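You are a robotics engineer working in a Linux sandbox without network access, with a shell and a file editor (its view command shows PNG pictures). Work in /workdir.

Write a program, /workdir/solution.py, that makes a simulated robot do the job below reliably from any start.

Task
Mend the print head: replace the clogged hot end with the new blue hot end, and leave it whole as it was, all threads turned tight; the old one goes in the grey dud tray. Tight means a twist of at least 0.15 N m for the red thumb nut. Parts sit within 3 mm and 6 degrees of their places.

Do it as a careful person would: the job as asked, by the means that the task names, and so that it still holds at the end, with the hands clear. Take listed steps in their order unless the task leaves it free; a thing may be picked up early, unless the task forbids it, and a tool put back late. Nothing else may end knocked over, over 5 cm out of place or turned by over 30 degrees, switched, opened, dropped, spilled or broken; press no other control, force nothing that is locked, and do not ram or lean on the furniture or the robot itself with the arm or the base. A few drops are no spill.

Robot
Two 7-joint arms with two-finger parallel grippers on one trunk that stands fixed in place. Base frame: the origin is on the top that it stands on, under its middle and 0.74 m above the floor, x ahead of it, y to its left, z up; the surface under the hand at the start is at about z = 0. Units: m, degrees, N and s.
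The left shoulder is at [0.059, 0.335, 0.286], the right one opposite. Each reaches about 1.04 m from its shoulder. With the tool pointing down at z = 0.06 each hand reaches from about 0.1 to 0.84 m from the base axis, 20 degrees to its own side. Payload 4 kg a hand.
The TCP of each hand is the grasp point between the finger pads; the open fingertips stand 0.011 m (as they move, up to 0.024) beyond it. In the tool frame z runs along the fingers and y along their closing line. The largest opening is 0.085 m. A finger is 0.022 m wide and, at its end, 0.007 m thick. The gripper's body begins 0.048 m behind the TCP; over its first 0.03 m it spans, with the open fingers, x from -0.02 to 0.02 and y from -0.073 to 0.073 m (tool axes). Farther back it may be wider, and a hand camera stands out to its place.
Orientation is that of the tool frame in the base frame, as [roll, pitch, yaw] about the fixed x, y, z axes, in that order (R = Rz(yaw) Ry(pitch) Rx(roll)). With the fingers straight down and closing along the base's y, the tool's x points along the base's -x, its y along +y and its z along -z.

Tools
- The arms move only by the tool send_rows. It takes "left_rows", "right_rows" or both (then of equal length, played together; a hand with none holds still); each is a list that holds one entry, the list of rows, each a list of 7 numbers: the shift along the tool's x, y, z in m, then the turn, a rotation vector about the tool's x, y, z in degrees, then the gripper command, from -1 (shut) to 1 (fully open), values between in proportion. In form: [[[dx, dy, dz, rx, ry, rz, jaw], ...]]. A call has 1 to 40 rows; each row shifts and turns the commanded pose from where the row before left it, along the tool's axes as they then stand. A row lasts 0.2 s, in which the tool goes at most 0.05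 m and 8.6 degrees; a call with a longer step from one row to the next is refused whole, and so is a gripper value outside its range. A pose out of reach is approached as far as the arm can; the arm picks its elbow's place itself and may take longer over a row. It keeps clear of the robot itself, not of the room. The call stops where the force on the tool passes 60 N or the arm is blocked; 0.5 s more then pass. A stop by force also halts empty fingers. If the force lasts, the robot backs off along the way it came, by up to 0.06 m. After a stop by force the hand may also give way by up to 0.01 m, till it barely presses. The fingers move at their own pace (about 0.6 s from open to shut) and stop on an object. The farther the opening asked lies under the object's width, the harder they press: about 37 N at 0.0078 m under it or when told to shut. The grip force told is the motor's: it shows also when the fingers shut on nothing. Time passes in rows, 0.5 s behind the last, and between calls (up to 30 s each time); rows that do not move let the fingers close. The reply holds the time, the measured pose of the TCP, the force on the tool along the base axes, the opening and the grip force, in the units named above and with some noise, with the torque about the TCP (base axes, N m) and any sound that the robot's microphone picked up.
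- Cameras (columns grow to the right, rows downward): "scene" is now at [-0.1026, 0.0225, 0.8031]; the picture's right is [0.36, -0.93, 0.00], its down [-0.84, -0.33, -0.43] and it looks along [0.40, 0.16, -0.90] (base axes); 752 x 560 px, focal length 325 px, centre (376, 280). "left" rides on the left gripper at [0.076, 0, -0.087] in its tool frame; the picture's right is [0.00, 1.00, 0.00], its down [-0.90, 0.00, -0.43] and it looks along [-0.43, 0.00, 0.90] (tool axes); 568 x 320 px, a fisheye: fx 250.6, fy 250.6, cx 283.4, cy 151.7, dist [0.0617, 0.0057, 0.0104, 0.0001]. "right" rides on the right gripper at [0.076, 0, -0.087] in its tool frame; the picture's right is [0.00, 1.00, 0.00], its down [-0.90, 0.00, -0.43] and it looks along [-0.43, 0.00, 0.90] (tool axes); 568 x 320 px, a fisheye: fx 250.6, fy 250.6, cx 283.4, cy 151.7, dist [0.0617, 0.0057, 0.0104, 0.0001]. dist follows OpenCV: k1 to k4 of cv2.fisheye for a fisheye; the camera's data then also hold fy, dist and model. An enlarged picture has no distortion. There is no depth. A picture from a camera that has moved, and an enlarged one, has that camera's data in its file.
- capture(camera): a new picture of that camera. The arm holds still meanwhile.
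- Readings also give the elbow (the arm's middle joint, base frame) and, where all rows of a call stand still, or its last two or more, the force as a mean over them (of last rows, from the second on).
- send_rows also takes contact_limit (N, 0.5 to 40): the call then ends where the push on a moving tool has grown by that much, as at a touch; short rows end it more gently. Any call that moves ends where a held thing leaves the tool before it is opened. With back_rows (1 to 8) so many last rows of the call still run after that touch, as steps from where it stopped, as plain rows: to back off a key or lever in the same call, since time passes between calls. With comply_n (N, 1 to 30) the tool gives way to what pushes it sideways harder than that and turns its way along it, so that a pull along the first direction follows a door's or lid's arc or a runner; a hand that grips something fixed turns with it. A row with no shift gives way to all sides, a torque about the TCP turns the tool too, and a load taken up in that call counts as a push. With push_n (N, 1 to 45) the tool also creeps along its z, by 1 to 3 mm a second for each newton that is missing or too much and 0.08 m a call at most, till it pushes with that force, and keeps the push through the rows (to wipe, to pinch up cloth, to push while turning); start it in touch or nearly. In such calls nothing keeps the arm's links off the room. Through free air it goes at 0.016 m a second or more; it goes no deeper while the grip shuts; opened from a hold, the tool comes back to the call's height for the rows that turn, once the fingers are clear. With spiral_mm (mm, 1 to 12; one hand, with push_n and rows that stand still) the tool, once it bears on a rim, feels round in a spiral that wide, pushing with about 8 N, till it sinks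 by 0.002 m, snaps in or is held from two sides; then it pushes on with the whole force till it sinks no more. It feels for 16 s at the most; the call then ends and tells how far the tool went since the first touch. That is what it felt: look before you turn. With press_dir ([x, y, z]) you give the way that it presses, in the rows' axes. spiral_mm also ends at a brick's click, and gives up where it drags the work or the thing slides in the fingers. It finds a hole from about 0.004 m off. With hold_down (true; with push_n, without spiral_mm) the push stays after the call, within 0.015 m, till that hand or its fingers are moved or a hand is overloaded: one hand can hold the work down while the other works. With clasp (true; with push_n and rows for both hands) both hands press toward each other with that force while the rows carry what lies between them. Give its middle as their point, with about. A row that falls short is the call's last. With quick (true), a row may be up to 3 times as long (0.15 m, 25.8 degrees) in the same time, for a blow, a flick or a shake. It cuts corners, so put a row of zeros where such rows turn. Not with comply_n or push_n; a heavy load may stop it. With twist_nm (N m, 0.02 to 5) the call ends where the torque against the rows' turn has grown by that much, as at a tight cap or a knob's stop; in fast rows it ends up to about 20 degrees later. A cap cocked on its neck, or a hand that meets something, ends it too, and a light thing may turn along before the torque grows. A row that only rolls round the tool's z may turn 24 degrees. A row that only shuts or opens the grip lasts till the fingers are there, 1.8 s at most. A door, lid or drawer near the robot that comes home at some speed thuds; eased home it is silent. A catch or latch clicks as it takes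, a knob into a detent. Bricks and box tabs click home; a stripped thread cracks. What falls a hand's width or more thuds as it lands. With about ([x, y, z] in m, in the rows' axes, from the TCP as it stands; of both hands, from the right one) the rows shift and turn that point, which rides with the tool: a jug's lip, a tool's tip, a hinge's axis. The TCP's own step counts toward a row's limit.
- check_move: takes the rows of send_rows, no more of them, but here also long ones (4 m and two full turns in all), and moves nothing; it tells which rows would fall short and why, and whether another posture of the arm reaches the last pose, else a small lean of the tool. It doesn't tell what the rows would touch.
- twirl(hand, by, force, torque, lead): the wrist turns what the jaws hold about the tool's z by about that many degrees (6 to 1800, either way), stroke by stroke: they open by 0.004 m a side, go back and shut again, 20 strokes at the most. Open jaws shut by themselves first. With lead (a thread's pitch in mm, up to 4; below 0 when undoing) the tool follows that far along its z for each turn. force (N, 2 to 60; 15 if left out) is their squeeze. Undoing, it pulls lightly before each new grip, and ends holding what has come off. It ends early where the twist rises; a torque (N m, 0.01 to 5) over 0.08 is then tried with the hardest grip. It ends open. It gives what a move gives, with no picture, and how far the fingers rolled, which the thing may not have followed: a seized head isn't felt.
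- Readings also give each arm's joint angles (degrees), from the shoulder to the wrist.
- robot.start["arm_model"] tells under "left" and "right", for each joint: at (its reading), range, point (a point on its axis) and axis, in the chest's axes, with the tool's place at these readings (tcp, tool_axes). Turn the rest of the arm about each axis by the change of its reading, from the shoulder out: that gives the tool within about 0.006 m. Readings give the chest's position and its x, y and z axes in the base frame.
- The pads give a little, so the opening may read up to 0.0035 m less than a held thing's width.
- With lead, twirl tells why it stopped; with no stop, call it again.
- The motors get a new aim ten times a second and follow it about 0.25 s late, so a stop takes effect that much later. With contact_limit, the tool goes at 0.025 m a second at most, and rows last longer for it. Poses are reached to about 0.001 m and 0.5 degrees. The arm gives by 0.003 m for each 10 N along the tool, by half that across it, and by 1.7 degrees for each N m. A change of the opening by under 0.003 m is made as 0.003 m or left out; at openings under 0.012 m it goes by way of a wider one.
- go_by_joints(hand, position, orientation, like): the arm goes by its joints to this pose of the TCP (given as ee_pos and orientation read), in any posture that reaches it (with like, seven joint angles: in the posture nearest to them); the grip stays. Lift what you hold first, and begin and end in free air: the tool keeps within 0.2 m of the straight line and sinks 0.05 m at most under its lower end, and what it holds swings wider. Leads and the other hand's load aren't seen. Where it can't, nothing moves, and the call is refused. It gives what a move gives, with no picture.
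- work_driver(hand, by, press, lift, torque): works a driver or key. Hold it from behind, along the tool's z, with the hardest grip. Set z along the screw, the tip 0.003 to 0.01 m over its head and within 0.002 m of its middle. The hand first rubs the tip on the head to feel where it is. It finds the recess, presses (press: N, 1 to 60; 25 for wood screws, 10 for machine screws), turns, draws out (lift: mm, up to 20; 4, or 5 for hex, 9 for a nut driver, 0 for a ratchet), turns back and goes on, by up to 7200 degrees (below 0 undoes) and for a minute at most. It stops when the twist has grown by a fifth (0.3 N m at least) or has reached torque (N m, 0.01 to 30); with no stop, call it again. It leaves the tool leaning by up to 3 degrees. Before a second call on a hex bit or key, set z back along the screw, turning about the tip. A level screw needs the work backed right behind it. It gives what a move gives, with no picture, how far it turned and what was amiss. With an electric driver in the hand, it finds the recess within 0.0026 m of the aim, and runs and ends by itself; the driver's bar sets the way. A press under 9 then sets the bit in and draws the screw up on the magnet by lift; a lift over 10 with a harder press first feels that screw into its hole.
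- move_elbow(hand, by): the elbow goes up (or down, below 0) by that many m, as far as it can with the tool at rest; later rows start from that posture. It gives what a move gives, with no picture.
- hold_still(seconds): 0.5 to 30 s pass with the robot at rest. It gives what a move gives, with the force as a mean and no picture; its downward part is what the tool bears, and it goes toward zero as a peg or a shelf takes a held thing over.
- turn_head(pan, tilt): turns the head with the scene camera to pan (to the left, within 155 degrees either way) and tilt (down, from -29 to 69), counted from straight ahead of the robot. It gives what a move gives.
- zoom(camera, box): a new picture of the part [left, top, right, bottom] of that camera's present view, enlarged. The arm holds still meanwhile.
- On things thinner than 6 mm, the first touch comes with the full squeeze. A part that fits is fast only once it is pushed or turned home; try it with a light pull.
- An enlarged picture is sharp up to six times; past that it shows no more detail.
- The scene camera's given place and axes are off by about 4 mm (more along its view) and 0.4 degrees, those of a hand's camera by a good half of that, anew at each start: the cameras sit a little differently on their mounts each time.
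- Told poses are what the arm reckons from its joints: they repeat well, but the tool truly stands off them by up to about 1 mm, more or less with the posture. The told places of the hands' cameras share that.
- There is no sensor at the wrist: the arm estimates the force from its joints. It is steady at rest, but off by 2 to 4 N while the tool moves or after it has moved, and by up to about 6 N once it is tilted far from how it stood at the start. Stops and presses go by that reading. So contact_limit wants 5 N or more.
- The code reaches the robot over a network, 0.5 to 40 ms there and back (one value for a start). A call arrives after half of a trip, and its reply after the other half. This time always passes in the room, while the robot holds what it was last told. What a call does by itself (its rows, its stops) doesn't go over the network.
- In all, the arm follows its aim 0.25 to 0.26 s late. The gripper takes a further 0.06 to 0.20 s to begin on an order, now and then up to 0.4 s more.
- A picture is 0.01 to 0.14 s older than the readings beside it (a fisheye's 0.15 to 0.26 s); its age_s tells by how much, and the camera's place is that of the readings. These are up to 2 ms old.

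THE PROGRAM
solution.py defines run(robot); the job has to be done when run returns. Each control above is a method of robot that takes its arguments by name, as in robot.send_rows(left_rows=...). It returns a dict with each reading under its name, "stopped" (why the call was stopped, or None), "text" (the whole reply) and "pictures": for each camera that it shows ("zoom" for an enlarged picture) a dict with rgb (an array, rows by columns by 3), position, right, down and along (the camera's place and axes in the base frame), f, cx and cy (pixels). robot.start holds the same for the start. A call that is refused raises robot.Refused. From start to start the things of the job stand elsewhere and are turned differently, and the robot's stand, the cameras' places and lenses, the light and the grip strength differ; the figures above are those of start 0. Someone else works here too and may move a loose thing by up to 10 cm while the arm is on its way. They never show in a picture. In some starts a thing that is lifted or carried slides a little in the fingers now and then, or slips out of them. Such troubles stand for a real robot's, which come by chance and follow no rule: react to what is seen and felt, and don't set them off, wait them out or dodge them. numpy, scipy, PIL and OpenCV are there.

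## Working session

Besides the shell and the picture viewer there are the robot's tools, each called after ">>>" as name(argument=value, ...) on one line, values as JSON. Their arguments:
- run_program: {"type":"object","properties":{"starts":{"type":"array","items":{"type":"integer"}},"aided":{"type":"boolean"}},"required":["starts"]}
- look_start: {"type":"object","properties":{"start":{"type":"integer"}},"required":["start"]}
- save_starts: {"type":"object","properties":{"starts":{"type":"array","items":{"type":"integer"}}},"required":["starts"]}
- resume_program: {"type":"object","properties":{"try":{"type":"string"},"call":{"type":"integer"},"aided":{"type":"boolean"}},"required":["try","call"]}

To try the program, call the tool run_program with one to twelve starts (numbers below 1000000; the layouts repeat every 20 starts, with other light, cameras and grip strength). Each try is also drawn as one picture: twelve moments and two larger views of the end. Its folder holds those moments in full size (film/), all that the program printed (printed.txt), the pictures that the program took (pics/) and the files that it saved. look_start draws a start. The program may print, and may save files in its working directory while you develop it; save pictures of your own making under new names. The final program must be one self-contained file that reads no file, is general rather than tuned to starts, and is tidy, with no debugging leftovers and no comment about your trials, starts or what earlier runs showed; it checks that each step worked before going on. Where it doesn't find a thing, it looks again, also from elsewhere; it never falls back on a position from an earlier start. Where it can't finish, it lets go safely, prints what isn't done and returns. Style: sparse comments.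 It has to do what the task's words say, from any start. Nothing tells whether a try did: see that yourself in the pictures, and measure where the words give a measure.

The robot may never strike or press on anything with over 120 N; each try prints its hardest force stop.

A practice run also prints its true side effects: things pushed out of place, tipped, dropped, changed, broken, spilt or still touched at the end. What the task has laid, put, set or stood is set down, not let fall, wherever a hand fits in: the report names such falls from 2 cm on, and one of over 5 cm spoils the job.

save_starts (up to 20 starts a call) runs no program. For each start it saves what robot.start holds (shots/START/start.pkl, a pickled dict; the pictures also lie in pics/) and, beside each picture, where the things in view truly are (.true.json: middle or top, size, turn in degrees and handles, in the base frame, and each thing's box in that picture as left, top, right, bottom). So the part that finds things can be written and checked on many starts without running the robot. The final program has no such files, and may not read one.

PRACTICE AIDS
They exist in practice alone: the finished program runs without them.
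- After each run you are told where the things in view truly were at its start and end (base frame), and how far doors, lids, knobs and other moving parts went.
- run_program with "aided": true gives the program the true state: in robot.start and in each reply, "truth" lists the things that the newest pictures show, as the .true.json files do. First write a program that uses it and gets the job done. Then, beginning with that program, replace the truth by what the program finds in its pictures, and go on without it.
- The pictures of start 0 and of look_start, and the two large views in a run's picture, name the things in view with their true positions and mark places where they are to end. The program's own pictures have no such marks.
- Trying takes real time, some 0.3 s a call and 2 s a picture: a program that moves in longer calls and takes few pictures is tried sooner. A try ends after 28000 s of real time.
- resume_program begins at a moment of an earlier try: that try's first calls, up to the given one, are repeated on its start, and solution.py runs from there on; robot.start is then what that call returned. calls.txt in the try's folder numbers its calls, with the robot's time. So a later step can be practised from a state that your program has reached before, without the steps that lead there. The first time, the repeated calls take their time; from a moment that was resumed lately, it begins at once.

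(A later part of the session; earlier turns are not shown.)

View /workdir/runs/043_start2129/film.png

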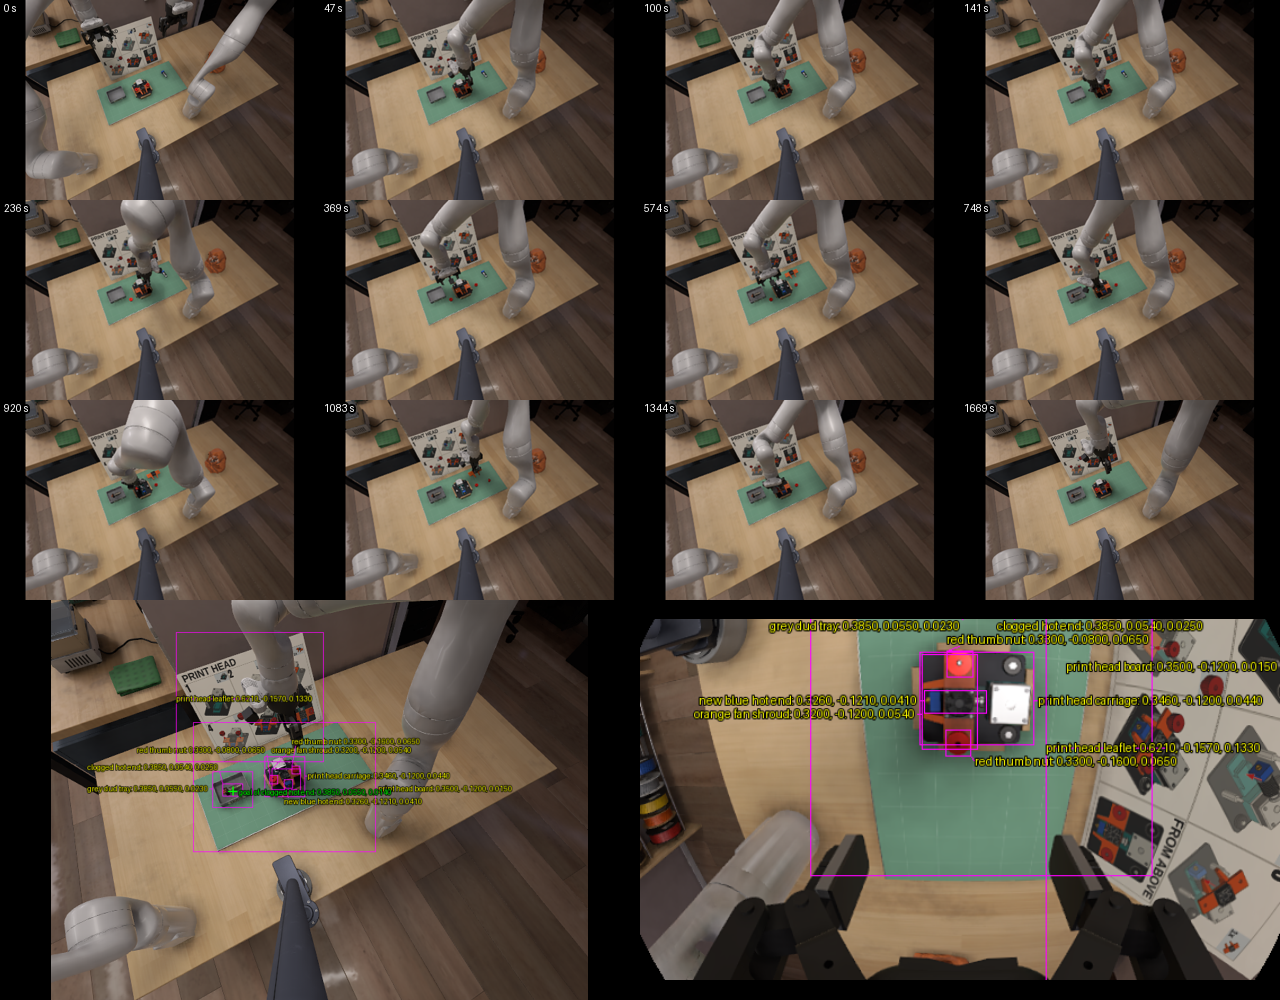

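```bash
cd /workdir && cat src/d_job.py
```

```text
PITCHES = (0, -15, 15, -30, 30, -45, 45, 55)
NUDGES = [(0, 0), (1.2, 0), (-1.2, 0), (0, 1.2), (0, -1.2), (1.3, 1.3), (-1.3, -1.3), (1.3, -1.3), (-1.3, 1.3)]
SIDESTEPS = [(0, 0, 0), (8, 15, 0), (8, -15, 0), (-10, 0, 10), (20, 0, 10)]
TIGHT, TRIES = 0.28, 20


class Bench:
    """What is known about the things on the table, and the looking that keeps it up to date."""

    def __init__(self, robot):
        self.hand = Hand(robot, 'right')
        self.correction, self.gains = np.eye(4), np.ones(3)
        self.mat = self.head = self.tray = None
        self.leaflet_foot, self.clutter = MAT_FAR + 20, []
        self.nuts = [Part(f'{name} nut', NUT, (0, side * STUD_Y, NUT_TOP - 5))
                     for name, side in (('left', 1), ('right', -1))]
        self.shroud = Part('fan shroud', SHROUD, (0, 0, 57))
        self.old = Part('clogged hot end', OLD_END, (0, 0, 41))
        self.new = Part('new hot end', NEW_END, (0, 0, 41))
        self.parts = self.nuts + [self.shroud, self.old, self.new]
        self.held = self.in_hand = None
        self.setbacks = 0

    def height(self, z):
        return self.mat[2, 3] + z

    def fixtures(self):
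        return placed(self.head, CARRIAGE) + ([] if self.tray is None else placed(self.tray, TRAY_WALLS))

    def tray_holds(self, points):
        return self.tray is not None and (abs(apply(inv(self.tray), points)) < [47, 57, 42]).all()

    def others(self, part=None):
        return [solid for other in self.parts if other is not part for solid in other.solids()]

    def terrain(self, without=None):
        solids = placed(self.mat, [MAT] + leaflet(self.leaflet_foot)) + self.fixtures() + self.clutter
        return Terrain(self.height(0), solids, np.vstack([p.points() for p in self.parts if p is not without]))

    def travel(self, goal, opening=None):
        """Goes to the goal, or as near above it as is free, just clear of everything on the way."""
        hand, terrain = self.hand, self.terrain()
        if not hand.loaded:
            hand.raise_elbow()
        body = [gripper(round(width)) for width in (hand.width, opening or hand.width)]
        body = np.vstack(body + ([apply(self.in_hand, self.held.skin)] if self.held else []))
        corners = hand.route(goal)
        counts = [int(max(norm(leg[:2]) / 15, norm(leg[3:]) / 7) + 0.9) for leg in np.diff(corners, axis=0)]
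        counts[1] = max(counts[1], 1)
        legs = [np.linspace(a, b, n, endpoint=False) for a, b, n in zip(corners, corners[1:], counts)]
        path = np.vstack(legs + [goal])
        for k, aim in enumerate(path):
            wrist = (apply(tool(aim), WRIST * Z) - SHOULDER)[:2]
            if 0 < k < len(path) - 1:
                aim[:2] += wrist * max(NEAREST / norm(wrist) - 1, 0)
            points = apply(tool(aim), body)
            aim[2] += max(13 - terrain.clearance(points, 8), self.height(42) - points[:, 2].min(), 0)
        path[:, 2] = np.maximum(path[:, 2], np.minimum(maximum_filter1d(path[:, 2], 3), path[:, 2] + 40))
        if path[0, 2] > hand.aim[2] + 3:
            hand.move(path[:1], 8 if self.held else 20)
        hand.opening = opening or hand.opening
        hand.move(path[1:], 25 if self.held else 40)
        return path[-1]

    def view(self, point, radius):
        view = View(self.hand.zoom(point, radius), self.correction, self.gains, point)
        view.hidden = view.mask(placed(self.hand.pose, fingers(self.hand.width)), 1)
        return view

    def look_from(self, point, yaw, offset, radius):
        sidestep = SIDESTEPS[self.setbacks % len(SIDESTEPS)]
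        self.travel(drawn_in(vantage(point, yaw, *np.add(offset, sidestep))), 85)
        return self.view(point, radius)

    def feel_top(self, nut):
        """The height of a nut's top, by touch."""
        top = apply(self.head @ nut.seat, 5 * Z)
        aim = aim_at(top + fingertip(12) * Z, -90)
        self.travel(raised(aim, 8), 12)
        if not self.hand.touch(raised(aim, -5), 2):
            raise Trouble(f'the {nut.name} was not felt')
        return self.hand.aim[2] - fingertip(12)

    def spot_head(self):
        for x, y in ((310, -20), (330, 150), (360, -170), (420, 0)):
            self.hand.move([aim_at(np.array([x, y, 370]), 0)])
            point = np.array([x + 20, y, 70])
            picture = self.hand.zoom(point, 300)
            self.gains = colour_gains(picture['rgb'])
            view = View(picture, self.correction, self.gains, point)
            spots = [view.on_plane(middle, 70) for middle, area, _ in view.blobs(view.tone('red') > 0.5, 70)
                     if 250 < area < 1000]
            for left, right in itertools.permutations(spots, 2):
                head = frame((left + right)[:2] / 2, heading(left - right) - 90)
                plate = placed(head @ self.shroud.seat, SHROUD.shape[:1])
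                is_pair = left[1] > right[1] and abs(norm(left - right) - 2 * STUD_Y) < 8
                if is_pair and view.share('orange', plate) > 0.15:
                    return head
        raise Trouble('the print head is not in sight')

    def adopt_head(self, head):
        self.mat = self.head = head
        for part in self.nuts + [self.shroud, self.old]:
            part.pose = head @ part.seat

    def calibrate(self, views):
        """Finds the head's place and the camera's true seat on the hand from the nuts' holes."""
        marks = []
        for view, nut in itertools.product(views, self.nuts):
            pose = fit([view], NUT.shape, nut.pose, SHIFT, (10,) + COARSE)
            hole = fit([view], NUT_HOLE, pose, SHIFT, (2,) + FINE)
            if view.overlap(placed(pose, NUT.shape)) > 0.4 and view.contrast(placed(hole, NUT_HOLE)) > 0.8:
                marks.append((view, view.project(apply(hole, 5 * Z)), apply(nut.seat, 5 * Z)))

        def misses(x):
            self.correction = frame(x[:3], *x[3:6])
            self.adopt_head(frame([x[6], x[7], self.height(0)], x[8]))
            found = [x[:3] / 2.5, x[3:6] / 0.3]
            for view, pixel, top in marks:
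                view.pose = view.told @ self.correction
                found.append((view.on_plane(pixel, self.height(NUT_TOP)) - apply(self.head, top))[:2] / 0.15)
            return np.concatenate(found)

        start = np.array([0] * 6 + [*self.head[:2, 3], heading(self.head[:3, 0])])
        if len(marks) < 5 or abs(misses(least_squares(misses, start).x)[6:]).max() > 4:
            raise Trouble('the views of the nuts do not agree')

    def find_head(self):
        self.correction = np.eye(4)
        self.adopt_head(self.spot_head())
        top = apply(self.head, NUT_TOP * Z)
        views = [self.look_from(top, yaw, (30, 0, 165), 72) for yaw in (0, -180, -90)]
        self.calibrate(views)
        table = self.feel_top(self.nuts[1]) - NUT_TOP
        if abs(table) > 8:
            raise Trouble('the nut is not at the expected height')
        self.adopt_head(frame((0, 0, table)) @ self.head)
        self.calibrate(views + [self.look_from(self.nuts[1].pose[:3, 3], -90, (76, 0, 125), 25)])

    def find_posts(self, nuts, shape, back, first_yaw=0):
        """Corrects the loose carriage's place by the standoffs or studs of these nuts."""
        posts, seen = [apply(self.head, nut.seat[:3, 3] * [1, 1, 0]) for nut in nuts], []
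        for post in posts:
            for yaw in (first_yaw, -180, -90, 0):
                view = self.look_from(post + 58 * Z, yaw, (back, 0, 150), 20)
                pose = fit([view], shape, frame(post, heading(self.head[:3, 0])), SHIFT, (3, 2) + FINE)
                if view.contrast(placed(pose, shape)) > 0.5 and norm(pose[:3, 3] - post) < 4:
                    seen.append(pose[:3, 3])
                    break
            else:
                raise Trouble('a stud of the carriage is not in sight')
        if len(seen) == 1:
            self.head = frame(seen[0] - posts[0]) @ self.head
        elif abs(norm(seen[0] - seen[1]) - 2 * STUD_Y) < 1.2:
            self.head = frame((seen[0] + seen[1]) / 2, heading(seen[0] - seen[1]) - 90)
        else:
            raise Trouble('the studs are not where they belong')

    def survey(self, x=20, y=0):
        """Looks at the mat from high up; notes the tray and whatever else lies there."""
        view = self.look_from(apply(self.mat, [x, y, MAT_TOP]), 0, (70, 0, 440), 430)
        inner = Solid(MAT.points * [0.95, 0.97, 0] + MAT_TOP * Z, None)
        unknown = view.mask(placed(self.mat, [inner])) > (view.mask(placed(self.head, CARRIAGE), 4) | view.hidden)
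        for _, area, outline in view.blobs(unknown & (view.tone('grey') > 0.5), self.height(28), 3):
            if area > 5000:
                middle, (a, b), angle = cv2.minAreaRect(outline[:, :2].astype(np.float32))
                guess = frame([*middle, self.height(0)], angle + 90 * (a > b))
                self.tray = fit([view], TRAY, guess, FLAT, (8, 5, 3))
        unknown = unknown > view.mask(self.fixtures() + self.others(), 6)
        self.clutter = [Solid(outline + 10 * Z, None) for _, area, outline
                        in view.blobs(unknown & (view.tone('green') < 0.5), self.height(24)) if area > 100]
        return view

    def clues(self, part):
        """Places where the part may lie, the likeliest first."""
        if part.last_seen is not None:
            yield part.last_seen
        for x, y in ((20, 0), (20, 170), (60, -170), (-40, 60)):
            view, kind = self.survey(x, y), part.kind
            mask = (view.tone(kind.shape[0].tone) > 0.5) > (view.mask(self.others(part), 3) | view.hidden)
            points = [(abs(np.log(area / kind.area)), view.on_plane(middle, self.height(25)))
                      for middle, area, _ in view.blobs(mask, self.height(25), 8)]
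            points = [(odd, p) for odd, p in points if odd < 1.5 and apply(inv(self.mat), p)[0] < MAT_FAR + 40
                      and NEAREST - 60 < norm((p - SHOULDER)[:2]) < 800 and p[0] > 120]
            yield from (p for _, p in sorted(points, key=lambda item: item[0])[:4])

    def hide_above(self, views, part, z):
        solids = [Solid(np.maximum(s.points, [-np.inf, -np.inf, z]), None)
                  for s in self.fixtures() + self.others(part) if s.points[:, 2].max() > z]
        for view in views:
            view.hidden = view.hidden | view.mask(solids, 1)

    def inspect(self, part, point, expected):
        """The part's pose from pairs of close views, or None if it is not near this point."""
        kind, views = part.kind, []
        twins = [s.points.mean(axis=0) for s in self.others(part) if s.tone == kind.shape[0].tone]
        for yaw in (0, -90, -180):
            pair = [self.look_from(point, yaw, (40, aside, 170), 78) for aside in (55, -55)]
            seeds = [s for s in sightings(pair, kind) if all(norm(s - twin) > 14 for twin in twins)]
            if not seeds and (yaw or expected is None):
                return None
            seed = min(seeds, key=lambda s: norm(s - point), default=point)
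            self.hide_above(pair, part, seed[2])
            views += pair
            pose, score = recognise(views, kind, [] if expected is None else [expected])
            if score < 0.83 and seeds:
                guesses = list(guesses_at(pair, kind, seed)) + ([] if pose is None else [pose])
                pose, score = recognise(views, kind, guesses)
            if score > 0.8 - 0.03 * len(views) and norm((pose[:3, 3] - point)[:2]) < 60:
                return self.rested(part, views, pose, score)
            if not seeds:
                return None
            point = seed
        return None

    def rested(self, part, views, pose, score):
        """The pose made level, and set on the mat or in its seat, where the views allow it."""
        shape = part.kind.shape
        if part.tilt(pose) < 25:
            level = fit(views, shape, frame(pose[:3, 3], heading(pose[:3, 0])), LEVEL, (2,) + FINE)
            rest = (TRAY_FLOOR if self.tray_holds(pose[:3, 3]) else MAT_TOP) - part.skin[:, 2].min()
            if norm((self.head @ part.seat - pose)[:2, 3]) < 5:
                rest = part.seat[2, 3]
            drop = self.height(rest) - level[2, 3]
            for guess in (fit(views, shape, frame(drop * Z) @ level, FLAT, FINE), level):
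                if agreement(views, shape, guess) > score - 0.35 * (1 - score):
                    return guess
        return pose

    def locate(self, part):
        expected, part.pose = part.pose, None
        if expected is not None:
            part.last_seen = expected[:3, 3]
            self.clutter.append(Solid(apply(expected, part.skin), None))
        for point in self.clues(part):
            part.pose = self.inspect(part, point, expected)
            if part.pose is not None:
                self.clutter = [s for s in self.clutter
                                if min(norm((s.points.mean(axis=0) - p)[:2]) for p in (point, part.pose[:3, 3])) > 30]
                self.leaflet_foot = max(self.leaflet_foot, apply(inv(self.mat), part.points())[:, 0].max() + 3)
                return
            expected = None
        raise Barred(f'the {part.name} is not in sight')


class Job(Bench):
    def __init__(self, robot):
        super().__init__(robot)
        self.robot, self.idle_hand = robot, Hand(robot, 'left')
        self.grip, self.quarter_turns = None, 0
        self.undone, self.tight = set(), set()
        self.todo, self.reopened = list(self.steps()), False

    def feasible(self, part, options):
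        """The first of the options whose grip has room for the fingers and is in reach."""
        around, bare = self.terrain(), self.terrain(without=part)
        refusals = 0
        for grip, *rest in options:
            pose = tool(grip.aim)
            if (is_easy(grip.aim) and around.clearance(apply(pose, gripper(grip.opening)), 2) > 0.8
                    and bare.clearance(apply(pose, gripper(grip.width)), 1) > 0.8):
                if grip.exact or self.hand.can_reach(grip.aim):
                    return grip, *rest
                refusals += 1
                if refusals > 150:
                    break
        return None

    def exact_grip(self, part):
        grips = [(g,) for g in sorted(possible_grips(part, (0,)), key=lambda g: g.cost) if g.exact and g.cost < 35]
        found = self.feasible(part, grips) if part.tilt(part.pose) < 0.1 else None
        return found and found[0]

    def levelling_grip(self, part, axis, upright):
        """A grip, and the pitch for setting down, that bring this axis nearest to that angle from the vertical."""
        ups = np.array([facing(0, pitch)[2, :3] for pitch in PITCHES])
        options = []
        for grip in possible_grips(part, PITCHES):
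            costs = np.maximum(abs(between(ups, axis @ grip.axes) - upright) - 8, 0) + 0.15 * np.abs(PITCHES)
            options.append((grip.cost + costs.min(), grip, PITCHES[costs.argmin()]))
        found = self.feasible(part, (option[1:] for option in sorted(options, key=lambda option: option[0])))
        if not found:
            raise Barred(f'there is no room to grip the {part.name}')
        return found

    def pick(self, part, grip):
        hand = self.hand
        try:
            hand.settle(self.travel(grip.aim, grip.opening), 0.5)
            if hand.touch(grip.aim, 4):
                raise Trouble(f'the fingers met something on the way to the {part.name}')
            hand.settle(grip.aim)
            hand.grip(0)
            if not -4.5 < hand.width - grip.width < (4.5 if grip.exact else 9):
                raise Trouble(f'the fingers missed the {part.name}')
        except Trouble:
            part.bad_grips.append(grip.aim)
            hand.grip(grip.opening)
            raise
        self.take_hold(part, grip, part.pose)

    def take_hold(self, part, grip, pose):
        self.held, self.grip, self.in_hand = part, grip, inv(self.hand.pose) @ pose
        self.hand.loaded, part.pose = True, None

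    def look_at_held(self):
        """Corrects the held part's place between the pads; tells how far off it was."""
        kind = self.held.kind
        view = self.view((self.hand.pose @ self.in_hand)[:3, 3], 25 + kind.room / 2)
        before, shape = self.hand.pose @ self.in_hand, kind.shape
        free = SHIFT if kind is NUT else LEVEL if kind is SHROUD else FLAT
        pose = fit([view], shape, before, free, (3, 1.5) + FINE)
        if view.contrast(placed(pose, shape)) < 0.4:
            return np.inf
        self.in_hand = inv(self.hand.pose) @ pose
        return norm(apply(pose, self.held.skin) - apply(before, self.held.skin)).mean()

    def pick_squarely(self, part, grip):
        self.pick(part, grip)
        if self.look_at_held() > 4:
            raise Trouble(f'the {part.name} does not sit well in the fingers')

    def held_on_side(self):
        """Whether the new hot end, now in the fingers, lies on a side face of its square block."""
        pose = self.hand.pose @ self.in_hand
        return shows_flat(self.view(apply(pose, -30 * X), 25), pose)

    def release(self):
        self.held.pose, self.hand.loaded = self.hand.pose @ self.in_hand, False
        self.held = None
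        self.hand.grip(self.grip.opening)

    def yaw_for(self, direction):
        """The hand's yaw that points the held part's x axis this way."""
        return direction - heading((DOWN @ self.in_hand)[:3, 0])

    def aim_down(self, spot, level, yaw, pitch):
        """The aim at which the held part, or the gripper if that comes first, stands on a level spot."""
        pose = facing(yaw, pitch)
        points = apply(pose @ self.in_hand, self.held.skin)
        lowest = min(points[:, 2].min(), apply(pose, gripper(self.grip.opening))[:, 2].min())
        middle = (points.min(axis=0) + points.max(axis=0)) / 2
        return aim_at(np.array([*(spot[:2] - middle[:2]), level - lowest]), yaw, pitch)

    def lower(self, aim):
        self.hand.touch(raised(aim, -6), 2.5)
        if self.hand.aim[2] > aim[2] + 12:
            self.note_obstacle()
            raise Trouble(f'something is in the way of the {self.held.name}')
        self.release()

    def note_obstacle(self):
        spot = (self.hand.pose @ self.in_hand)[:3, 3]
        self.clutter.append(drum(50, (0, spot[2] + 15), at=spot[:2]))
        return spot

    def park(self, wanted_pitch, spare_room=0):
        hand, terrain, level, room = self.hand, self.terrain(), self.height(MAT_TOP), self.held.kind.room
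        spots = terrain.free_spots(level, 0.6 * room, room + spare_room, hand.aim)
        for pitch, spot, turn in itertools.product((wanted_pitch, wanted_pitch * 0.8, 0), spots, (0, 90, -90, 180)):
            aim = self.aim_down(spot, level, hand.aim[3] + turn, pitch)
            points = apply(tool(aim), gripper(self.grip.opening))
            if (is_easy(aim) and abs(aim[3] - easy_yaw(aim)) < 160 and terrain.clearance(points, 6) > -1
                    and hand.can_reach(aim)):
                self.travel(aim)
                return self.lower(aim)
        raise Trouble('there is no free spot on the mat')

    def set_aside(self, part, quarter_turn=False):
        """Puts a part on the mat; one that needs righting gets room for a leaning grip."""
        axis, upright = (-Y, 0) if quarter_turn else (part.kind.axis, between(part.kind.axis, Z))
        grip, pitch = self.levelling_grip(part, part.pose[:3, :3] @ axis, upright)
        tilted = quarter_turn or part.tilt(part.pose) > 30
        self.pick(part, grip)
        if tilted:
            part.bad_grips.append(grip.aim)
        self.park(pitch, 45 * tilted)

    def recover(self):
        """Gets the hand empty and the arm at ease."""
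        if self.held and self.hand.loaded:
            self.park(self.grip.aim[4])
        elif self.held:
            self.held.last_seen, self.held = self.note_obstacle() - 25 * Z, None
        if self.hand.strained:
            self.hand.go_home()

    def insert(self, part, seat, yaw):
        hand, entry = self.hand, part.kind.entry

        def aim_for(nudge):
            turn = self.yaw_for(heading(seat[:3, 0])) if yaw is None else yaw
            return aim_at(apply(seat, [*nudge, 0]) - apply(facing(turn), self.in_hand[:3, 3]), turn)

        hover = self.travel(aim_for((0, 0)))[2]
        if self.look_at_held() > 1.3:
            raise Trouble(f'the {part.name} has slid in the fingers')
        aim = aim_for((0, 0))
        hand.settle(raised(aim, hover - aim[2]))
        if hand.touch(raised(aim, entry + 3), 4):
            raise Trouble(f'the {part.name} met something on its way in')
        for aim in map(aim_for, NUDGES):
            if hand.aim[2] < aim[2] + entry + 2:
                hand.move([raised(hand.aim, aim[2] + entry + 3 - hand.aim[2])], 4)
            hand.settle(raised(aim, entry + 3))
            if hand.touch(raised(aim, -4), 1.5) and hand.aim[2] < aim[2] + part.kind.slack:
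                return
        raise Trouble(f'the {part.name} does not go in')

    def is_aside(self, part):
        footprint = part.points() * [1, 1, 0] + self.height(MAT_TOP) * Z
        return self.terrain(without=part).clearance(footprint, 4) > -1

    def is_seated(self, part):
        error = inv(self.head @ part.seat) @ part.pose
        return norm(error[:3, 3]) < 2.2 and norm(turn_of(error)) < 4.5

    def is_on_stud(self, nut):
        error = (inv(self.head @ nut.seat) @ nut.pose)[:3, 3]
        return norm(error[:2]) < 4 and -2 < error[2] < THREAD_LENGTH + 2 and nut.tilt(nut.pose) < 15

    def is_loose(self, nut):
        return nut in self.undone and self.turns_on(nut) > 0.8 * THREAD_ANGLE

    def is_in_tray(self, part):
        return self.tray_holds(part.points())

    def round_nut(self, nut):
        """Puts the open fingers round a nut on its stud, their tips just above the fan."""
        point = np.array([*nut.pose[:2, 3], self.height(69.3) + fingertip(23)])
        if norm(self.hand.aim[:3] - point) > 8:
            aim = aim_at(point, easy_yaw(point))
            self.hand.settle(self.travel(aim, 32), 0.5)
            if self.hand.touch(aim, 4):
                raise Trouble(f'the fingers met something on the way to the {nut.name}')
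        self.hand.settle(np.array([*point, self.hand.aim[3], 0, 0]), 0.6)

    def spin(self, nut, angle):
        """Runs a nut along the free part of its thread, in long strokes of the wrist."""
        hand, strokes = self.hand, int(abs(angle) / 320) + 1
        self.round_nut(nut)
        for _ in range(strokes):
            hand.roll(hand.wrist - angle / strokes / 2)
            self.round_nut(nut)
            hand.grip(20 if angle > 0 else 17)
            if hand.width < 20.5:
                raise Trouble(f'the {nut.name} is not between the fingers')
            hand.roll(angle / strokes, THREAD_PITCH)
            hand.grip(32)
        hand.roll(hand.wrist)

    def turns_on(self, nut):
        """The angle by which a nut on its stud is short of its seat."""
        return (nut.pose[2, 3] - (self.head @ nut.seat)[2, 3]) / THREAD_PITCH * 360

    def unscrew(self, nut):
        self.tight.discard(nut)
        self.spin(nut, min(max(self.turns_on(nut), 0) - THREAD_ANGLE + 20, -90))
        for _ in range(2):
            self.round_nut(nut)
            report = self.hand.twirl(-540)
            self.undone.add(nut)
            if 'come off' in report:
                self.hand.grip(0)
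                aim = self.hand.aim
                pose = frame([*aim[:2], aim[2] - fingertip(23) + 4])
                self.take_hold(nut, Grip(aim, None, 23, 39, 0, False), pose)
                return self.park(0)
        raise Trouble(f'the {nut.name} does not come off')

    def tighten(self, nut):
        self.undone.discard(nut)
        if self.turns_on(nut) > 600:
            self.spin(nut, self.turns_on(nut) - 300)
        stops = 0
        for _ in range(8):
            self.round_nut(nut)
            stops = stops + 1 if 'rose to the torque' in self.hand.twirl(720, torque=TIGHT) else 0
            if stops == 2:
                break
        else:
            raise Trouble(f'the {nut.name} does not turn tight')
        nut.pose[2, 3] = self.feel_top(nut) - 5
        if self.turns_on(nut) > 360:
            self.unscrew(nut)
            raise Trouble(f'the {nut.name} went tight before it was down')
        print(f'The {nut.name} took {TIGHT} N m, with its top at {nut.pose[2, 3] + 5 - self.height(0):.1f} mm.')
        self.tight.add(nut)

    def take_off(self, part):
        if part.kind is NUT and self.is_on_stud(part) and not self.is_loose(part):
            self.unscrew(part)
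        else:
            self.set_aside(part)

    def discard(self, part):
        self.survey()
        if self.tray is None:
            raise Trouble('the dud tray is not in sight')
        grip = self.exact_grip(part)
        if not grip:
            return self.set_aside(part)
        self.pick(part, grip)
        yaws = [self.yaw_for(heading(self.tray[:3, 1]) + turn) for turn in (0, 180)]
        aim = min((self.aim_down(self.tray[:3, 3], self.height(TRAY_FLOOR), yaw, 0) for yaw in yaws),
                  key=lambda aim: abs(aim[3] - self.hand.aim[3]))
        self.travel(aim)
        view = self.view(apply(self.tray, 30 * Z), 70)
        view.hidden |= view.mask(placed(self.hand.pose @ self.in_hand, part.kind.shape), 4)
        if view.share('grey', placed(self.tray, TRAY)) < 0.8:
            raise Trouble('the dud tray has been moved')
        self.lower(aim)

    def install(self, part):
        grip = self.exact_grip(part)
        if not grip or not self.is_aside(part):
            return self.set_aside(part)
        self.find_posts(self.nuts, STANDOFF, 0)
        self.pick_squarely(part, grip)
        if part is self.new and self.quarter_turns < 4 and self.held_on_side():
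            self.release()
            self.quarter_turns += 1
            return self.set_aside(part, quarter_turn=True)
        self.insert(part, self.head @ part.seat, None)
        self.release()

    def screw_on(self, nut):
        if not self.is_on_stud(nut):
            grip = self.exact_grip(nut)
            if not grip or not self.is_aside(nut):
                return self.set_aside(nut)
            yaw = easy_yaw(self.head[:3, 3])
            self.find_posts([nut], STUD, 70, yaw)
            self.pick_squarely(nut, grip)
            seat = frame(THREAD_LENGTH * Z) @ self.head @ nut.seat
            self.insert(nut, seat, yaw)
            self.release()
            self.hand.grip(32)
            nut.pose = seat
        self.tighten(nut)

    def persist(self, step):
        """Repeats a step until it reports success."""
        self.setbacks = 0
        for _ in range(TRIES):
            try:
                self.recover()
                if step():
                    return
            except (Trouble, self.robot.Refused, ValueError, cv2.error) as trouble:
                print(f'Trying again: {trouble}')
                self.setbacks += 1
        raise Unfinished

    def free_stud(self, nut):
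        """A nut that was lost on the way may lie under the shroud, and has to wait till that is off."""
        if nut in self.undone and self.setbacks > 2 and (nut.pose is None or nut.pose[2, 3] < self.height(50)):
            return True
        return self.achieve(nut, self.is_aside, self.take_off)

    def fasten(self, nut):
        """A nut that has fallen where the shroud bars the way needs the head opened once more."""
        try:
            return self.achieve(nut, self.tight.__contains__, self.screw_on)
        except Barred:
            if self.setbacks < 3 or self.reopened or nut in self.tight:
                raise
        print(f'Opening the head again to get at the {nut.name}.')
        self.undone.add(nut)
        self.todo[1:], self.reopened = list(self.steps())[1:], True
        return True

    def achieve(self, part, done, act):
        self.locate(part)
        if done(part):
            return True
        act(part)
        return False

    def prepare(self):
        if self.idle_hand.aim[1] < 430:
            self.idle_hand.move([np.array([340, 500, 380, self.idle_hand.aim[3], 0, 0])], within=8)
        self.hand.go_home()
        self.find_head()
        self.survey()
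        return True

    def steps(self):
        yield 'find the print head', self.prepare
        for nut in self.nuts:
            yield f'take off the {nut.name}', functools.partial(self.free_stud, nut)
        plan = [('set the {} aside', part, self.is_aside, self.take_off) for part in [self.shroud] + self.nuts]
        plan += [('put the {} in the dud tray', self.old, self.is_in_tray, self.discard)]
        plan += [('fit the {}', part, self.is_seated, self.install) for part in (self.new, self.shroud)]
        for words, part, done, act in plan:
            yield words.format(part.name), functools.partial(self.achieve, part, done, act)
        for nut in self.nuts:
            yield f'screw the {nut.name} tight', functools.partial(self.fasten, nut)
        yield 'check the dud tray', functools.partial(self.achieve, self.old, self.is_in_tray, self.discard)

    def withdraw(self):
        """Sets down whatever is held, where it is if nowhere else, and lifts the hand clear."""
        with contextlib.suppress(Trouble, self.robot.Refused):
            self.recover()
        with contextlib.suppress(Trouble, self.robot.Refused):
            if self.hand.loaded:
                self.hand.touch(raised(self.hand.aim, -self.hand.aim[2]), 2.5)
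                self.release()
        with contextlib.suppress(Trouble, self.robot.Refused):
            if self.head is not None:
                self.travel(aim_at(apply(self.mat, [0, -40, 260]), -90), 85)


def run(robot):
    job = Job(robot)
    with contextlib.suppress(Unfinished):
        while job.todo:
            job.persist(job.todo[0][1])
            job.todo.pop(0)
    job.withdraw()
    print('Not done: ' + '; '.join(words for words, _ in job.todo) if job.todo else 'The print head is mended.')
```

```bash
cd /workdir && sed -n 345,440p runs/043_start2129/calls.txt | cut -c1-160 | paste - - - ; ls runs/043_start2129/pics | head -5; cat runs/043_start2129/pics/$(ls runs/043_start2129/pics | grep json | sed -n 60p) | head -c 700; echo; cat src/c_hand.py | sed -n 1,190p
```

```text
345 634.3 s zoom	346 636.4 s send_rows	347 637.5 s hold_still
348 637.5 s zoom	349 642.3 s send_rows	350 643.3 s hold_still
351 643.4 s zoom	352 645.1 s send_rows	353 647.8 s send_rows
354 648.6 s send_rows	355 649.3 s send_rows	356 650.0 s send_rows
357 651.1 s send_rows	358 652.2 s hold_still	359 652.2 s zoom
360 653.6 s send_rows	361 655.1 s send_rows	362 656.2 s hold_still
363 656.2 s zoom	364 657.0 s send_rows	365 657.7 s send_rows
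366 658.6 s send_rows	367 659.3 s send_rows	368 660.4 s send_rows
369 661.2 s send_rows	370 661.9 s send_rows	371 662.6 s send_rows
372 663.4 s send_rows	373 665.2 s send_rows	374 666.6 s send_rows
375 667.7 s send_rows	376 668.6 s send_rows	377 669.4 s send_rows
378 670.1 s send_rows	379 672.6 s send_rows	380 673.4 s send_rows
381 674.3 s send_rows	382 679.2 s send_rows	383 680.1 s send_rows
384 684.5 s send_rows	385 685.2 s send_rows	386 686.1 s send_rows
387 691.1 s send_rows	388 692.0 s send_rows	389 696.7 s send_rows
390 697.5 s send_rows	391 698.2 s send_rows	392 699.1 s send_rows
393 704.0 s send_rows	394 705.0 s send_rows	395 709.9 s send_rows
396 710.8 s send_rows	397 715.8 s send_rows	398 716.7 s send_rows
399 721.6 s send_rows	400 722.5 s send_rows	401 727.5 s send_rows
402 728.4 s send_rows	403 733.3 s send_rows	404 734.1 s send_rows
405 734.8 s send_rows	406 735.5 s send_rows	407 736.2 s send_rows
408 737.2 s send_rows	409 742.3 s send_rows	410 743.4 s send_rows
411 748.4 s send_rows	412 749.3 s send_rows	413 754.2 s send_rows
414 755.2 s send_rows	415 757.9 s send_rows	416 760.2 s twirl
417 762.2 s twirl	418 764.3 s twirl	419 766.3 s twirl
420 768.3 s twirl	421 770.4 s twirl	422 772.4 s twirl
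423 774.4 s twirl	424 775.5 s move_elbow	425 776.5 s send_rows
426 782.4 s send_rows	427 783.5 s hold_still	428 783.5 s zoom
429 784.7 s move_elbow	430 786.8 s send_rows	431 787.9 s hold_still
432 787.9 s zoom	433 795.0 s send_rows	434 796.0 s hold_still
435 796.0 s zoom	436 798.2 s send_rows	437 799.2 s hold_still
438 799.2 s zoom	439 806.7 s send_rows	440 807.7 s hold_still
000_left.json
000_left.png
000_right.json
000_right.png
000_scene.json
{"position": [0.3082, -0.1561, 0.2092], "right": [-0.0037, 1.0, -0.0028], "down": [0.9026, 0.0046, 0.4305], "along": [0.4305, -0.0009, -0.9026], "f": 554.5, "cx": -1.5, "cy": 411.1, "age_s": 0.186}


# An aim is a pose of the hand: x, y, z, yaw, pitch, roll. At yaw 0 its camera is on the side toward the robot.
DOWN = np.diag([-1.0, 1, -1, 1])
SHOULDER, WRIST, NEAREST, FARTHEST = np.array([59.0, -335, 286]), -310, 252, 720
HOME, HOME_JOINTS = np.array([480, -200, 400, -90, 0, 0]), [18, 22, 0, 63, 0, 95, 72]
UPRIGHT = np.array([1, 1, 1, 1, 0, 0])


def facing(yaw, pitch=0.0, roll=0.0):
    return frame(yaw=yaw, roll=roll) @ frame(pitch=pitch) @ DOWN


def tool(aim):
    pose = facing(*aim[3:])
    pose[:3, 3] = aim[:3]
    return pose


def easy_yaw(point):
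    """The yaw in the middle of the wrist's range."""
    return heading(point[:2] - SHOULDER[:2]) - 178


def aim_at(point, yaw, pitch=0.0, roll=0.0):
    return np.array([*point, easy_yaw(point) + wrap(yaw - easy_yaw(point)), pitch, roll])


def vantage(point, yaw, back, aside, above):
    """The aim that puts the hand's camera that far behind, beside and above the point."""
    return aim_at(point + apply(frame(yaw=yaw), [76 - back, aside, above - 87]), yaw)


def raised(aim, by):
    return aim + [0, 0, by, 0, 0, 0]


def drawn_in(aim):
    """The aim, moved toward the shoulder if the arm is too short for it."""
    wrist = apply(tool(aim), WRIST * Z) - SHOULDER
    excess = max(1 - np.sqrt(FARTHEST ** 2 - wrist[2] ** 2) / norm(wrist[:2]), 0)
    return aim - [*(excess * wrist[:2]), 0, 0, 0, 0]


def is_easy(aim):
    """Whether the wrist is in reach and keeps its distance from the shoulder and the trunk."""
    wrist = apply(tool(aim), WRIST * Z)
    return NEAREST - 5 < norm(wrist - SHOULDER) < FARTHEST and wrist[0] > 125


class Hand:
    def __init__(self, robot, side):
        self.robot, self.side, self.reply = robot, side, robot.start
        self.opening = 85
        self.loaded = self.stuck = False
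        self.lens = robot.start['pictures'][side]
        self.mount = inv(self.pose) @ camera_pose(self.lens)

    def read(self, name):
        return np.array(self.reply[f'{self.side}_{name}'], float)

    @property
    def width(self):
        return float(self.read('gripper_width')) * 1000

    @property
    def wrist(self):
        return self.read('joint angles')[6]

    @property
    def pose(self):
        return frame(self.read('ee_pos') * 1000, *self.read('orientation')[::-1])

    @property
    def aim(self):
        pose = self.pose @ DOWN
        yaw, roll, pitch = Rotation.from_matrix(pose[:3, :3]).as_euler('ZXY', degrees=True)
        about = self.wrist - 190 + heading(pose[:3, 3] - SHOULDER)
        return np.array([*pose[:3, 3], about + wrap(yaw - about), pitch, roll])

    @property
    def jaw(self):
        return float(np.clip(self.opening / 42.5 - 1, -1, 1))

    def call(self, control, **arguments):
        self.reply = getattr(self.robot, control)(**arguments)
        if self.loaded and (self.width < 1.5 or 'left the tool' in (self.reply['stopped'] or '')):
            self.loaded = False
            raise Trouble('it slipped out of the fingers')
        return self.reply['stopped']

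    def rows(self, aims, step, turn=8):
        rows, aim, pose = [], self.aim, self.pose
        for goal in aims:
            count = int(max(norm(goal[:3] - aim[:3]) / step, norm(goal[3:] - aim[3:]) / turn) - 0.03) + 1
            for between_aim in np.linspace(aim, goal, count + 1)[1:]:
                change = inv(pose) @ tool(between_aim)
                rows.append([*(change[:3, 3] / 1000).tolist(), *turn_of(change).tolist(), self.jaw])
                pose = tool(between_aim)
            aim = goal
        return rows

    def send(self, rows, **options):
        for k in range(0, len(rows), 40):
            if self.call('send_rows', **{f'{self.side}_rows': [rows[k:k + 40]]}, **options):
                return True
        return False

    def miss(self, aim):
        error = inv(self.pose) @ tool(aim)
        return max(norm(error[:3, 3]), norm(turn_of(error)))

    def move(self, aims, step=40, within=2.0):
        self.send(self.rows(aims, step, 7.5))
        self.settle(aims[-1], within)

    def settle(self, aim, within=0.45):
        """Closes in on the aim; a small error is taken in parts, since the joints stick and then jump."""
        for _ in range(4):
            miss = self.miss(aim)
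            if miss > 8:
                self.stuck = True
                raise Trouble('the arm did not get where it was sent')
            if miss <= within:
                return
            self.send(self.rows([self.aim + (aim - self.aim) * (1 if miss > 1.6 else 0.4)], 10))

    def touch(self, aim, step):
        """Goes gently toward the aim; tells whether something stopped it twice at the same height."""
        height = np.inf
        while self.send(self.rows([aim], step, 2), contact_limit=6):
            if height - self.aim[2] < 0.7:
                return True
            height = self.aim[2]
        return False

    def grip(self, opening):
        self.opening = opening
        self.send([[0, 0, 0, 0, 0, 0, self.jaw]])

    def roll(self, angle, pitch=0.0):
        """Turns clockwise about the fingers, following a thread of this pitch."""
        count = int(abs(angle) / 13) + 1
        if self.send([[0, 0, float(angle / count / 360 * pitch / 1000), 0, 0, float(angle / count), self.jaw]] * count):
            raise Trouble('the wrist was stopped')

    def twirl(self, by, **options):
        self.loaded, self.opening = False, 32
        self.call('twirl', hand=self.side, by=by, force=25, lead=THREAD_PITCH * np.sign(by), **options)
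        return self.reply['text']

    def raise_elbow(self):
        if abs(self.read('joint angles')[2]) > 25:
            self.call('move_elbow', hand=self.side, by=0.3)

    @property
    def strained(self):
        joints = self.read('joint angles')
        return self.stuck or norm(self.aim[4:]) > 10 or joints[1] < 0 or abs(joints[4]) > 70

    def go_home(self):
        """Lifts the hand high and puts the arm in its usual posture."""
        self.send(self.rows([raised(self.aim, 40)], 20))
        for _ in range(8):
            self.send(self.rows([raised(self.aim * UPRIGHT, HOME[2] - self.aim[2])], 30))
            if self.aim[2] > HOME[2] - 20:
                break
        if self.aim[2] < 180:
            raise Trouble('the arm cannot be lifted')
        self.call('go_by_joints', hand=self.side, position=(HOME[:3] / 1000).tolist(),
                  orientation=[180, 0, float(HOME[3] + 180)], like=HOME_JOINTS)
        self.stuck = False

    def route(self, goal):
        """The corners of the way to the goal; the hand leans only at either end, so that the wrist does not flip."""
        return [self.aim, self.aim * UPRIGHT, goal * UPRIGHT, goal]

    def can_reach(self, goal):
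        rows = self.rows([raised(aim, 40) for aim in self.route(goal)] + [goal], 120, 25)
        try:
            return 'fall short' not in self.robot.check_move(**{f'{self.side}_rows': [rows]})['text']
        except self.robot.Refused:
            return False

    def zoom(self, point, radius):
        """An enlarged picture of the ball of this radius round the point."""
        self.call('hold_still', seconds=0.5)
        q = apply(inv(self.pose @ self.mount), point)
        angle = between(q / norm(q), Z) * np.pi / 180
        angle *= 1 + self.lens['dist'][0] * angle ** 2
```

```bash
cd /workdir && cat dev/track2.py; cat dev/build.py; cat dev/hook.py 2>/dev/null | head -120; ls dev
```

```text
_get = _Robot.__getattr__
def _getf(s, name):
    g = _get(s, name)
    def f(**kw):
        rep = g(**kw)
        if _S.get('step', 0) >= 8 and 'right_ee_pos' in rep:
            now = [(t['name'].split()[-1], np.round(np.array(t['centre']) * 1000).astype(int).tolist(), t['yaw'], t['tilt']) for t in _S['truth'] if t['name'] in ('red thumb nut', 'print head carriage')]
            rows = np.array(kw.get('right_rows', [[[0] * 7]])[0])
            with open('track.txt', 'a') as o:
                print(_S['n'], name, 'rz%.0f dz%.1f jaw%.0f' % (rows[:, 5].sum(), rows[:, 2].sum() * 1000, (rows[-1, 6] + 1) * 42.5), (np.array(rep['right_ee_pos']) * 1000).round(1).tolist(), rep['right_orientation'], 'w%.1f' % (rep['right_gripper_width'] * 1000), rep['right_wrist_force'], 'STOP' if rep['stopped'] else '', now if now != _S.get('was') else '', file=o)
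            _S['was'] = now
        return rep
    return f
_Robot.__getattr__ = _getf
TRIES = 6
"""build.py final | build.py dev [state.pkl] [extra.py ...] [key=value ...]"""
import sys,glob,pickle,base64,re
src=''.join(open(f).read() for f in sorted(glob.glob('/workdir/src/[a-z]_*.py')))
if sys.argv[1]=='dev':
    src+=open('/workdir/dev/hook.py').read()
    for a in sys.argv[2:]:
        if a.endswith('.pkl'):
            d=pickle.load(open(a,'rb'));d['call']=int(re.search(r'call(\d+)',a).group(1))
            src+='\n_STATE=_pickle.loads(_b64.b64decode(%r))\n'%base64.b64encode(pickle.dumps(d));print('resume at call',d['call'])
        elif a.endswith('.py'): src+='\n'+open(a).read()
        else:
            k,v=a.split('=');src+='\n_OPT[%r]=%s\n'%(k,v)
open('/workdir/solution.py','w').write(src);compile(src,'solution.py','exec');print(len(src.split('\n')),'lines')


# ---------------------------------------------------------------- dev hook (practice only)
import time as _time, pickle as _pickle, traceback as _tb, os as _os, base64 as _b64
np.set_printoptions(precision=2, suppress=True, linewidth=220)
_S = dict(truth={}, clock=0, n=0, t0=_time.time(), job=None, views=[], depth=0)
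_OPT = dict()
_STATE = None
def _log(*a):
    with open('log.txt', 'a') as f:
        print('%4d %5.0f' % (_S['n'], _S['clock']), ' ' * _S['depth'], *a, file=f)
def _p(T):
    if T is None: return 'None'
    e = Rotation.from_matrix(T[:3, :3]).as_euler('ZYX', degrees=True)
    return '%.1f %.1f %.1f ypr %.1f %.1f %.1f' % (*T[:3, 3], *e)
def _s(v):
    if isinstance(v, Part): return v.name
    if isinstance(v, Grip): return 'grip%s o%d c%.1f' % (v.aim.round(1), v.opening, v.cost)
    if isinstance(v, np.ndarray): return _p(v) if v.shape == (4, 4) else str(v.round(1))
    if isinstance(v, (tuple, list)): return '(' + ', '.join(map(_s, v[:3])) + ')'
    if isinstance(v, (float, np.floating)): return '%.2f' % v
    if isinstance(v, (View, Solid, Kind)): return '.'
    return str(v)[:60]
class _Robot:
    def __init__(s, r): s._r = r; s.start = r.start; s.Refused = r.Refused
    def __getattr__(s, name):
        def f(**kw):
            _S['n'] += 1
            try: rep = getattr(s._r, name)(**kw)
            except s.Refused as e:
                _log('REFUSED', name, str(e)[:200]); raise
            _S['clock'] = rep.get('clock', _S['clock'])
            t = rep.get('truth')
            if t:
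                t = t.get('things', t) if isinstance(t, dict) else t
                _S['truth'] = t
            skip = ('clock', 'left_', 'right_', 'chest', 'head pan')
            ex = ' | '.join(l for l in rep['text'].split('\n') if not l.startswith(skip) and 'allow' not in l)
            if 'stops so far' in ex:
                k = ex.split('stops so far:')[1].split()[0]
                if k != _S.get('stops'): _S['stops'] = k; _log('STOP', name, rep['right_ee_pos'], rep['right_wrist_force'], rep['right_joint angles'], rep['right_elbow'], ex[:250])
                ex = ex.replace('stops so far: ' + k, '')
            if name == 'check_move' and 'fall short' in rep['text']: _S['refused'] = _S.get('refused', 0) + 1
            if name == 'go_by_joints': _log('>> joints', rep['right_ee_pos'], rep['right_orientation'], rep['right_joint angles'], ex[:100])
            if name == 'twirl' or (name == 'send_rows' and ('sound' in ex or 'short' in ex or (rep['stopped'] and 'contact_limit' not in kw) or 'left the' in ex)):
                _log('>>', name, rep['right_ee_pos'], rep['right_gripper_width'], rep['right_wrist_force'], ex[:200].replace('the twist at the wrist ', ''))
            return rep
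        return f
_NAMES = {'left nut': 'red thumb nut', 'right nut': 'red thumb nut', 'fan shroud': 'orange fan shroud', 'clogged hot end': 'clogged hot end', 'new hot end': 'new blue hot end'}
def _truth(part, pose):
    c = [t for t in _S['truth'] if t['name'] == _NAMES[part.name] and 'centre' in t]
    if not c: return 'no truth'
    if pose is None: return 'T ' + str([(t['centre'], t['yaw'], t['tilt']) for t in c])
    mid = apply(pose, (part.skin.min(0) + part.skin.max(0)) / 2)
    t = min(c, key=lambda t: norm(np.array(t['centre']) * 1000 - mid))
    return 'err %s Tyaw %s Ttilt %s' % ((mid - np.array(t['centre']) * 1000).round(1), wrap(t['yaw'] + 90), t['tilt'])
def _wrap(cls, name, after=None, quiet=False):
    g = getattr(cls, name)
    def f(self, *a, **k):
        t = _time.process_time()
        if not quiet: _log(name, ' '.join(map(_s, a)))
        _S['depth'] += 1
        try: r = g(self, *a, **k)
        except Trouble as e:
            _log('!!', name, e); raise
        finally: _S['depth'] -= 1
        if after: _log(' =' + name, after(self, r, *a), 'cpu %.0f' % (_time.process_time() - t) if _time.process_time() - t > 3 else '')
        return r
    setattr(cls, name, f)
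_wrap(Bench, 'spot_head', lambda s, r: _p(r) + ' gains ' + str(s.gains), True)
_wrap(Bench, 'calibrate', lambda s, r, v: 'corr ' + _p(s.correction) + ' head ' + _p(s.head) + ' ' + _truth(s.nuts[0], s.nuts[0].pose), True)
_wrap(Bench, 'feel_top', lambda s, r, n: '%.2f' % r, True)
_wrap(Bench, 'find_posts', lambda s, r, *a: 'rel ' + _p(inv(s.mat) @ s.head), True)
_wrap(Bench, 'survey', lambda s, r, *a: 'tray ' + _p(s.tray) + ' clutter ' + str([c.points.mean(0)[:2].round().tolist() for c in s.clutter]), True)
_wrap(Bench, 'locate', lambda s, r, p: p.name + ' ' + _p(p.pose) + ' ' + _truth(p, p.pose), True)
_wrap(Bench, 'inspect', lambda s, r, p, pt, e: _s(pt) + ' ' + str(_S.pop('scores', '')) + (' NONE ' + _truth(p, None) if r is None else ''), True)
_wrap(Job, 'look_at_held', lambda s, r: '%.2f inhand %s %s c%.2f' % (r, _p(DOWN @ s.in_hand), _truth(s.held, s.hand.pose @ s.in_hand), _S.get('contrast', -1)), True)
_wrap(Job, 'pick', lambda s, r, *a: 'w %.1f j%s' % (s.hand.width, s.hand.read('joint angles').round()))
_wrap(Job, 'insert', lambda s, r, p, seat, y: 'dz %.2f' % (s.hand.pose @ s.in_hand - seat)[2, 3])
_wrap(Job, 'lower', lambda s, r, aim: '%s at %s j%s' % (_s((s.hand.aim - aim)[:3]), _s(aim), s.hand.read('joint angles').round()), True)
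for _n in ('unscrew', 'tighten', 'spin', 'set_aside', 'withdraw'): _wrap(Job, _n)
_wrap(Job, 'held_on_side', lambda s, r: str(r), True)
_rec = recognise
def recognise(views, kind, guesses):
    if not guesses: return _rec(views, kind, guesses)
    r = _rec(views, kind, guesses); _S.setdefault('scores', []).append('%d:%.2f' % (len(guesses), r[1])); _S['raw'] = r[0]
    _S['scores'].append('z%.1f p%.0f r%.0f' % (r[0][2, 3], *Rotation.from_matrix(r[0][:3, :3]).as_euler('ZYX', degrees=True)[1:]))
    return r
_con = View.contrast
def _contrast(s, solids):
    r = _con(s, solids); _S['contrast'] = r
    if solids[0].tone in ('bright', 'plain'): _log('post', solids[0].points.mean(0).round(2), 'c%.2f' % r)
    return r
View.contrast = _contrast
_view = Bench.view
def _viewf(s, point, radius):
    v = _view(s, point, radius)
    _S['views'].append(dict(n=_S['n'], told=v.told, corr=s.correction, gains=s.gains, point=point, pose=s.hand.pose, w=s.hand.width, truth=_S['truth'], head=s.head, in_hand=s.in_hand))
    _pickle.dump(_S['views'], open('views.pkl', 'wb'))
    return v
Bench.view = _viewf
_persist = Job.persist
def _save(s):
    d = {k: getattr(s, k) for k in ('correction', 'gains', 'mat', 'head', 'tray', 'leaflet_foot')}
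    d['clutter'] = [c.points for c in s.clutter]; d['poses'] = [p.pose for p in s.parts]; d['tight'] = [s.parts.index(n) for n in s.tight]; d['undone'] = [s.parts.index(n) for n in s.undone]
    d['mount'] = s.hand.mount; d['opening'] = s.hand.opening; d['lens'] = {k: v for k, v in s.hand.lens.items() if k != 'rgb'}; d['step'] = _S['step']
    _pickle.dump(d, open('state%d_call%d.pkl' % (_S['step'], _S['n']), 'wb'))
def _persistf(s, step):
    _S['step'] = _S.get('step', -1) + 1
    if _STATE and _S['step'] < _STATE['step']: return
    if _S['step'] > _OPT.get('last', 99): raise Unfinished
    _log('#### step', _S['step'], 'real %.0f' % (_time.time() - _S['t0'])); _save(s)
    return _persist(s, step)
Job.persist = _persistf
_init = Job.__init__
def _initf(s, robot):
    if _STATE:
        robot.start = dict(robot.start, pictures={k: dict(_STATE['lens'], rgb=np.zeros((320, 568, 3), np.uint8)) for k in ('left', 'right')})
    _init(s, robot); _S['job'] = s
    if _STATE:
base.py
build.py
cases.py
drops.py
e1.py
e10.py
e11.py
e12.py
e13.py
e14.py
e2.py
e3.py
e4.py
e5.py
e6.py
e7.py
e8.py
e9.py
ed.py
ev.py
far.py
h2.py
held.py
hexes.py
hook.py
lg.sh
m.py
mont.py
p.py
pocket.py
pocketdrop.py
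posts.py
quick.py
r2.py
rec.py
rolls.py
show.py
t1.py
t2.py
t3.py
t4.py
t5.py
t6.py
toss.py
track.py
track2.py
tri.py
vis.py
x1.py
yaw.py
```

```bash
cd /workdir && awk '/zoom/{n++; if($1>=340 && $1<=445) print $1, $2, n}' runs/043_start2129/calls.txt; ls runs/043_start2129/pics | grep png | sed -n '1,8p;60,80p' | tr '\n' ' '; ls runs/043_start2129/film
```

```text
342 629.6 48
345 634.3 49
348 637.5 50
351 643.4 51
359 652.2 52
363 656.2 53
428 783.5 54
432 787.9 55
435 796.0 56
438 799.2 57
441 807.8 58
444 811.1 59
000_left.png 000_right.png 000_scene.png 013_zoom.png 018_zoom.png 022_zoom.png 026_zoom.png 034_zoom.png 490_zoom.png 493_zoom.png 496_zoom.png 499_zoom.png 502_zoom.png 506_zoom.png 509_zoom.png 512_zoom.png 515_zoom.png 518_zoom.png 521_zoom.png 524_zoom.png 527_zoom.png 547_zoom.png 551_zoom.png 554_zoom.png 557_zoom.png 580_zoom.png 585_zoom.png 590_zoom.png 594_zoom.png 00_0s.png
01_47s.png
02_100s.png
03_141s.png
04_236s.png
05_369s.png
06_574s.png
07_748s.png
08_920s.png
09_1083s.png
10_1344s.png
11_1669s.png
```

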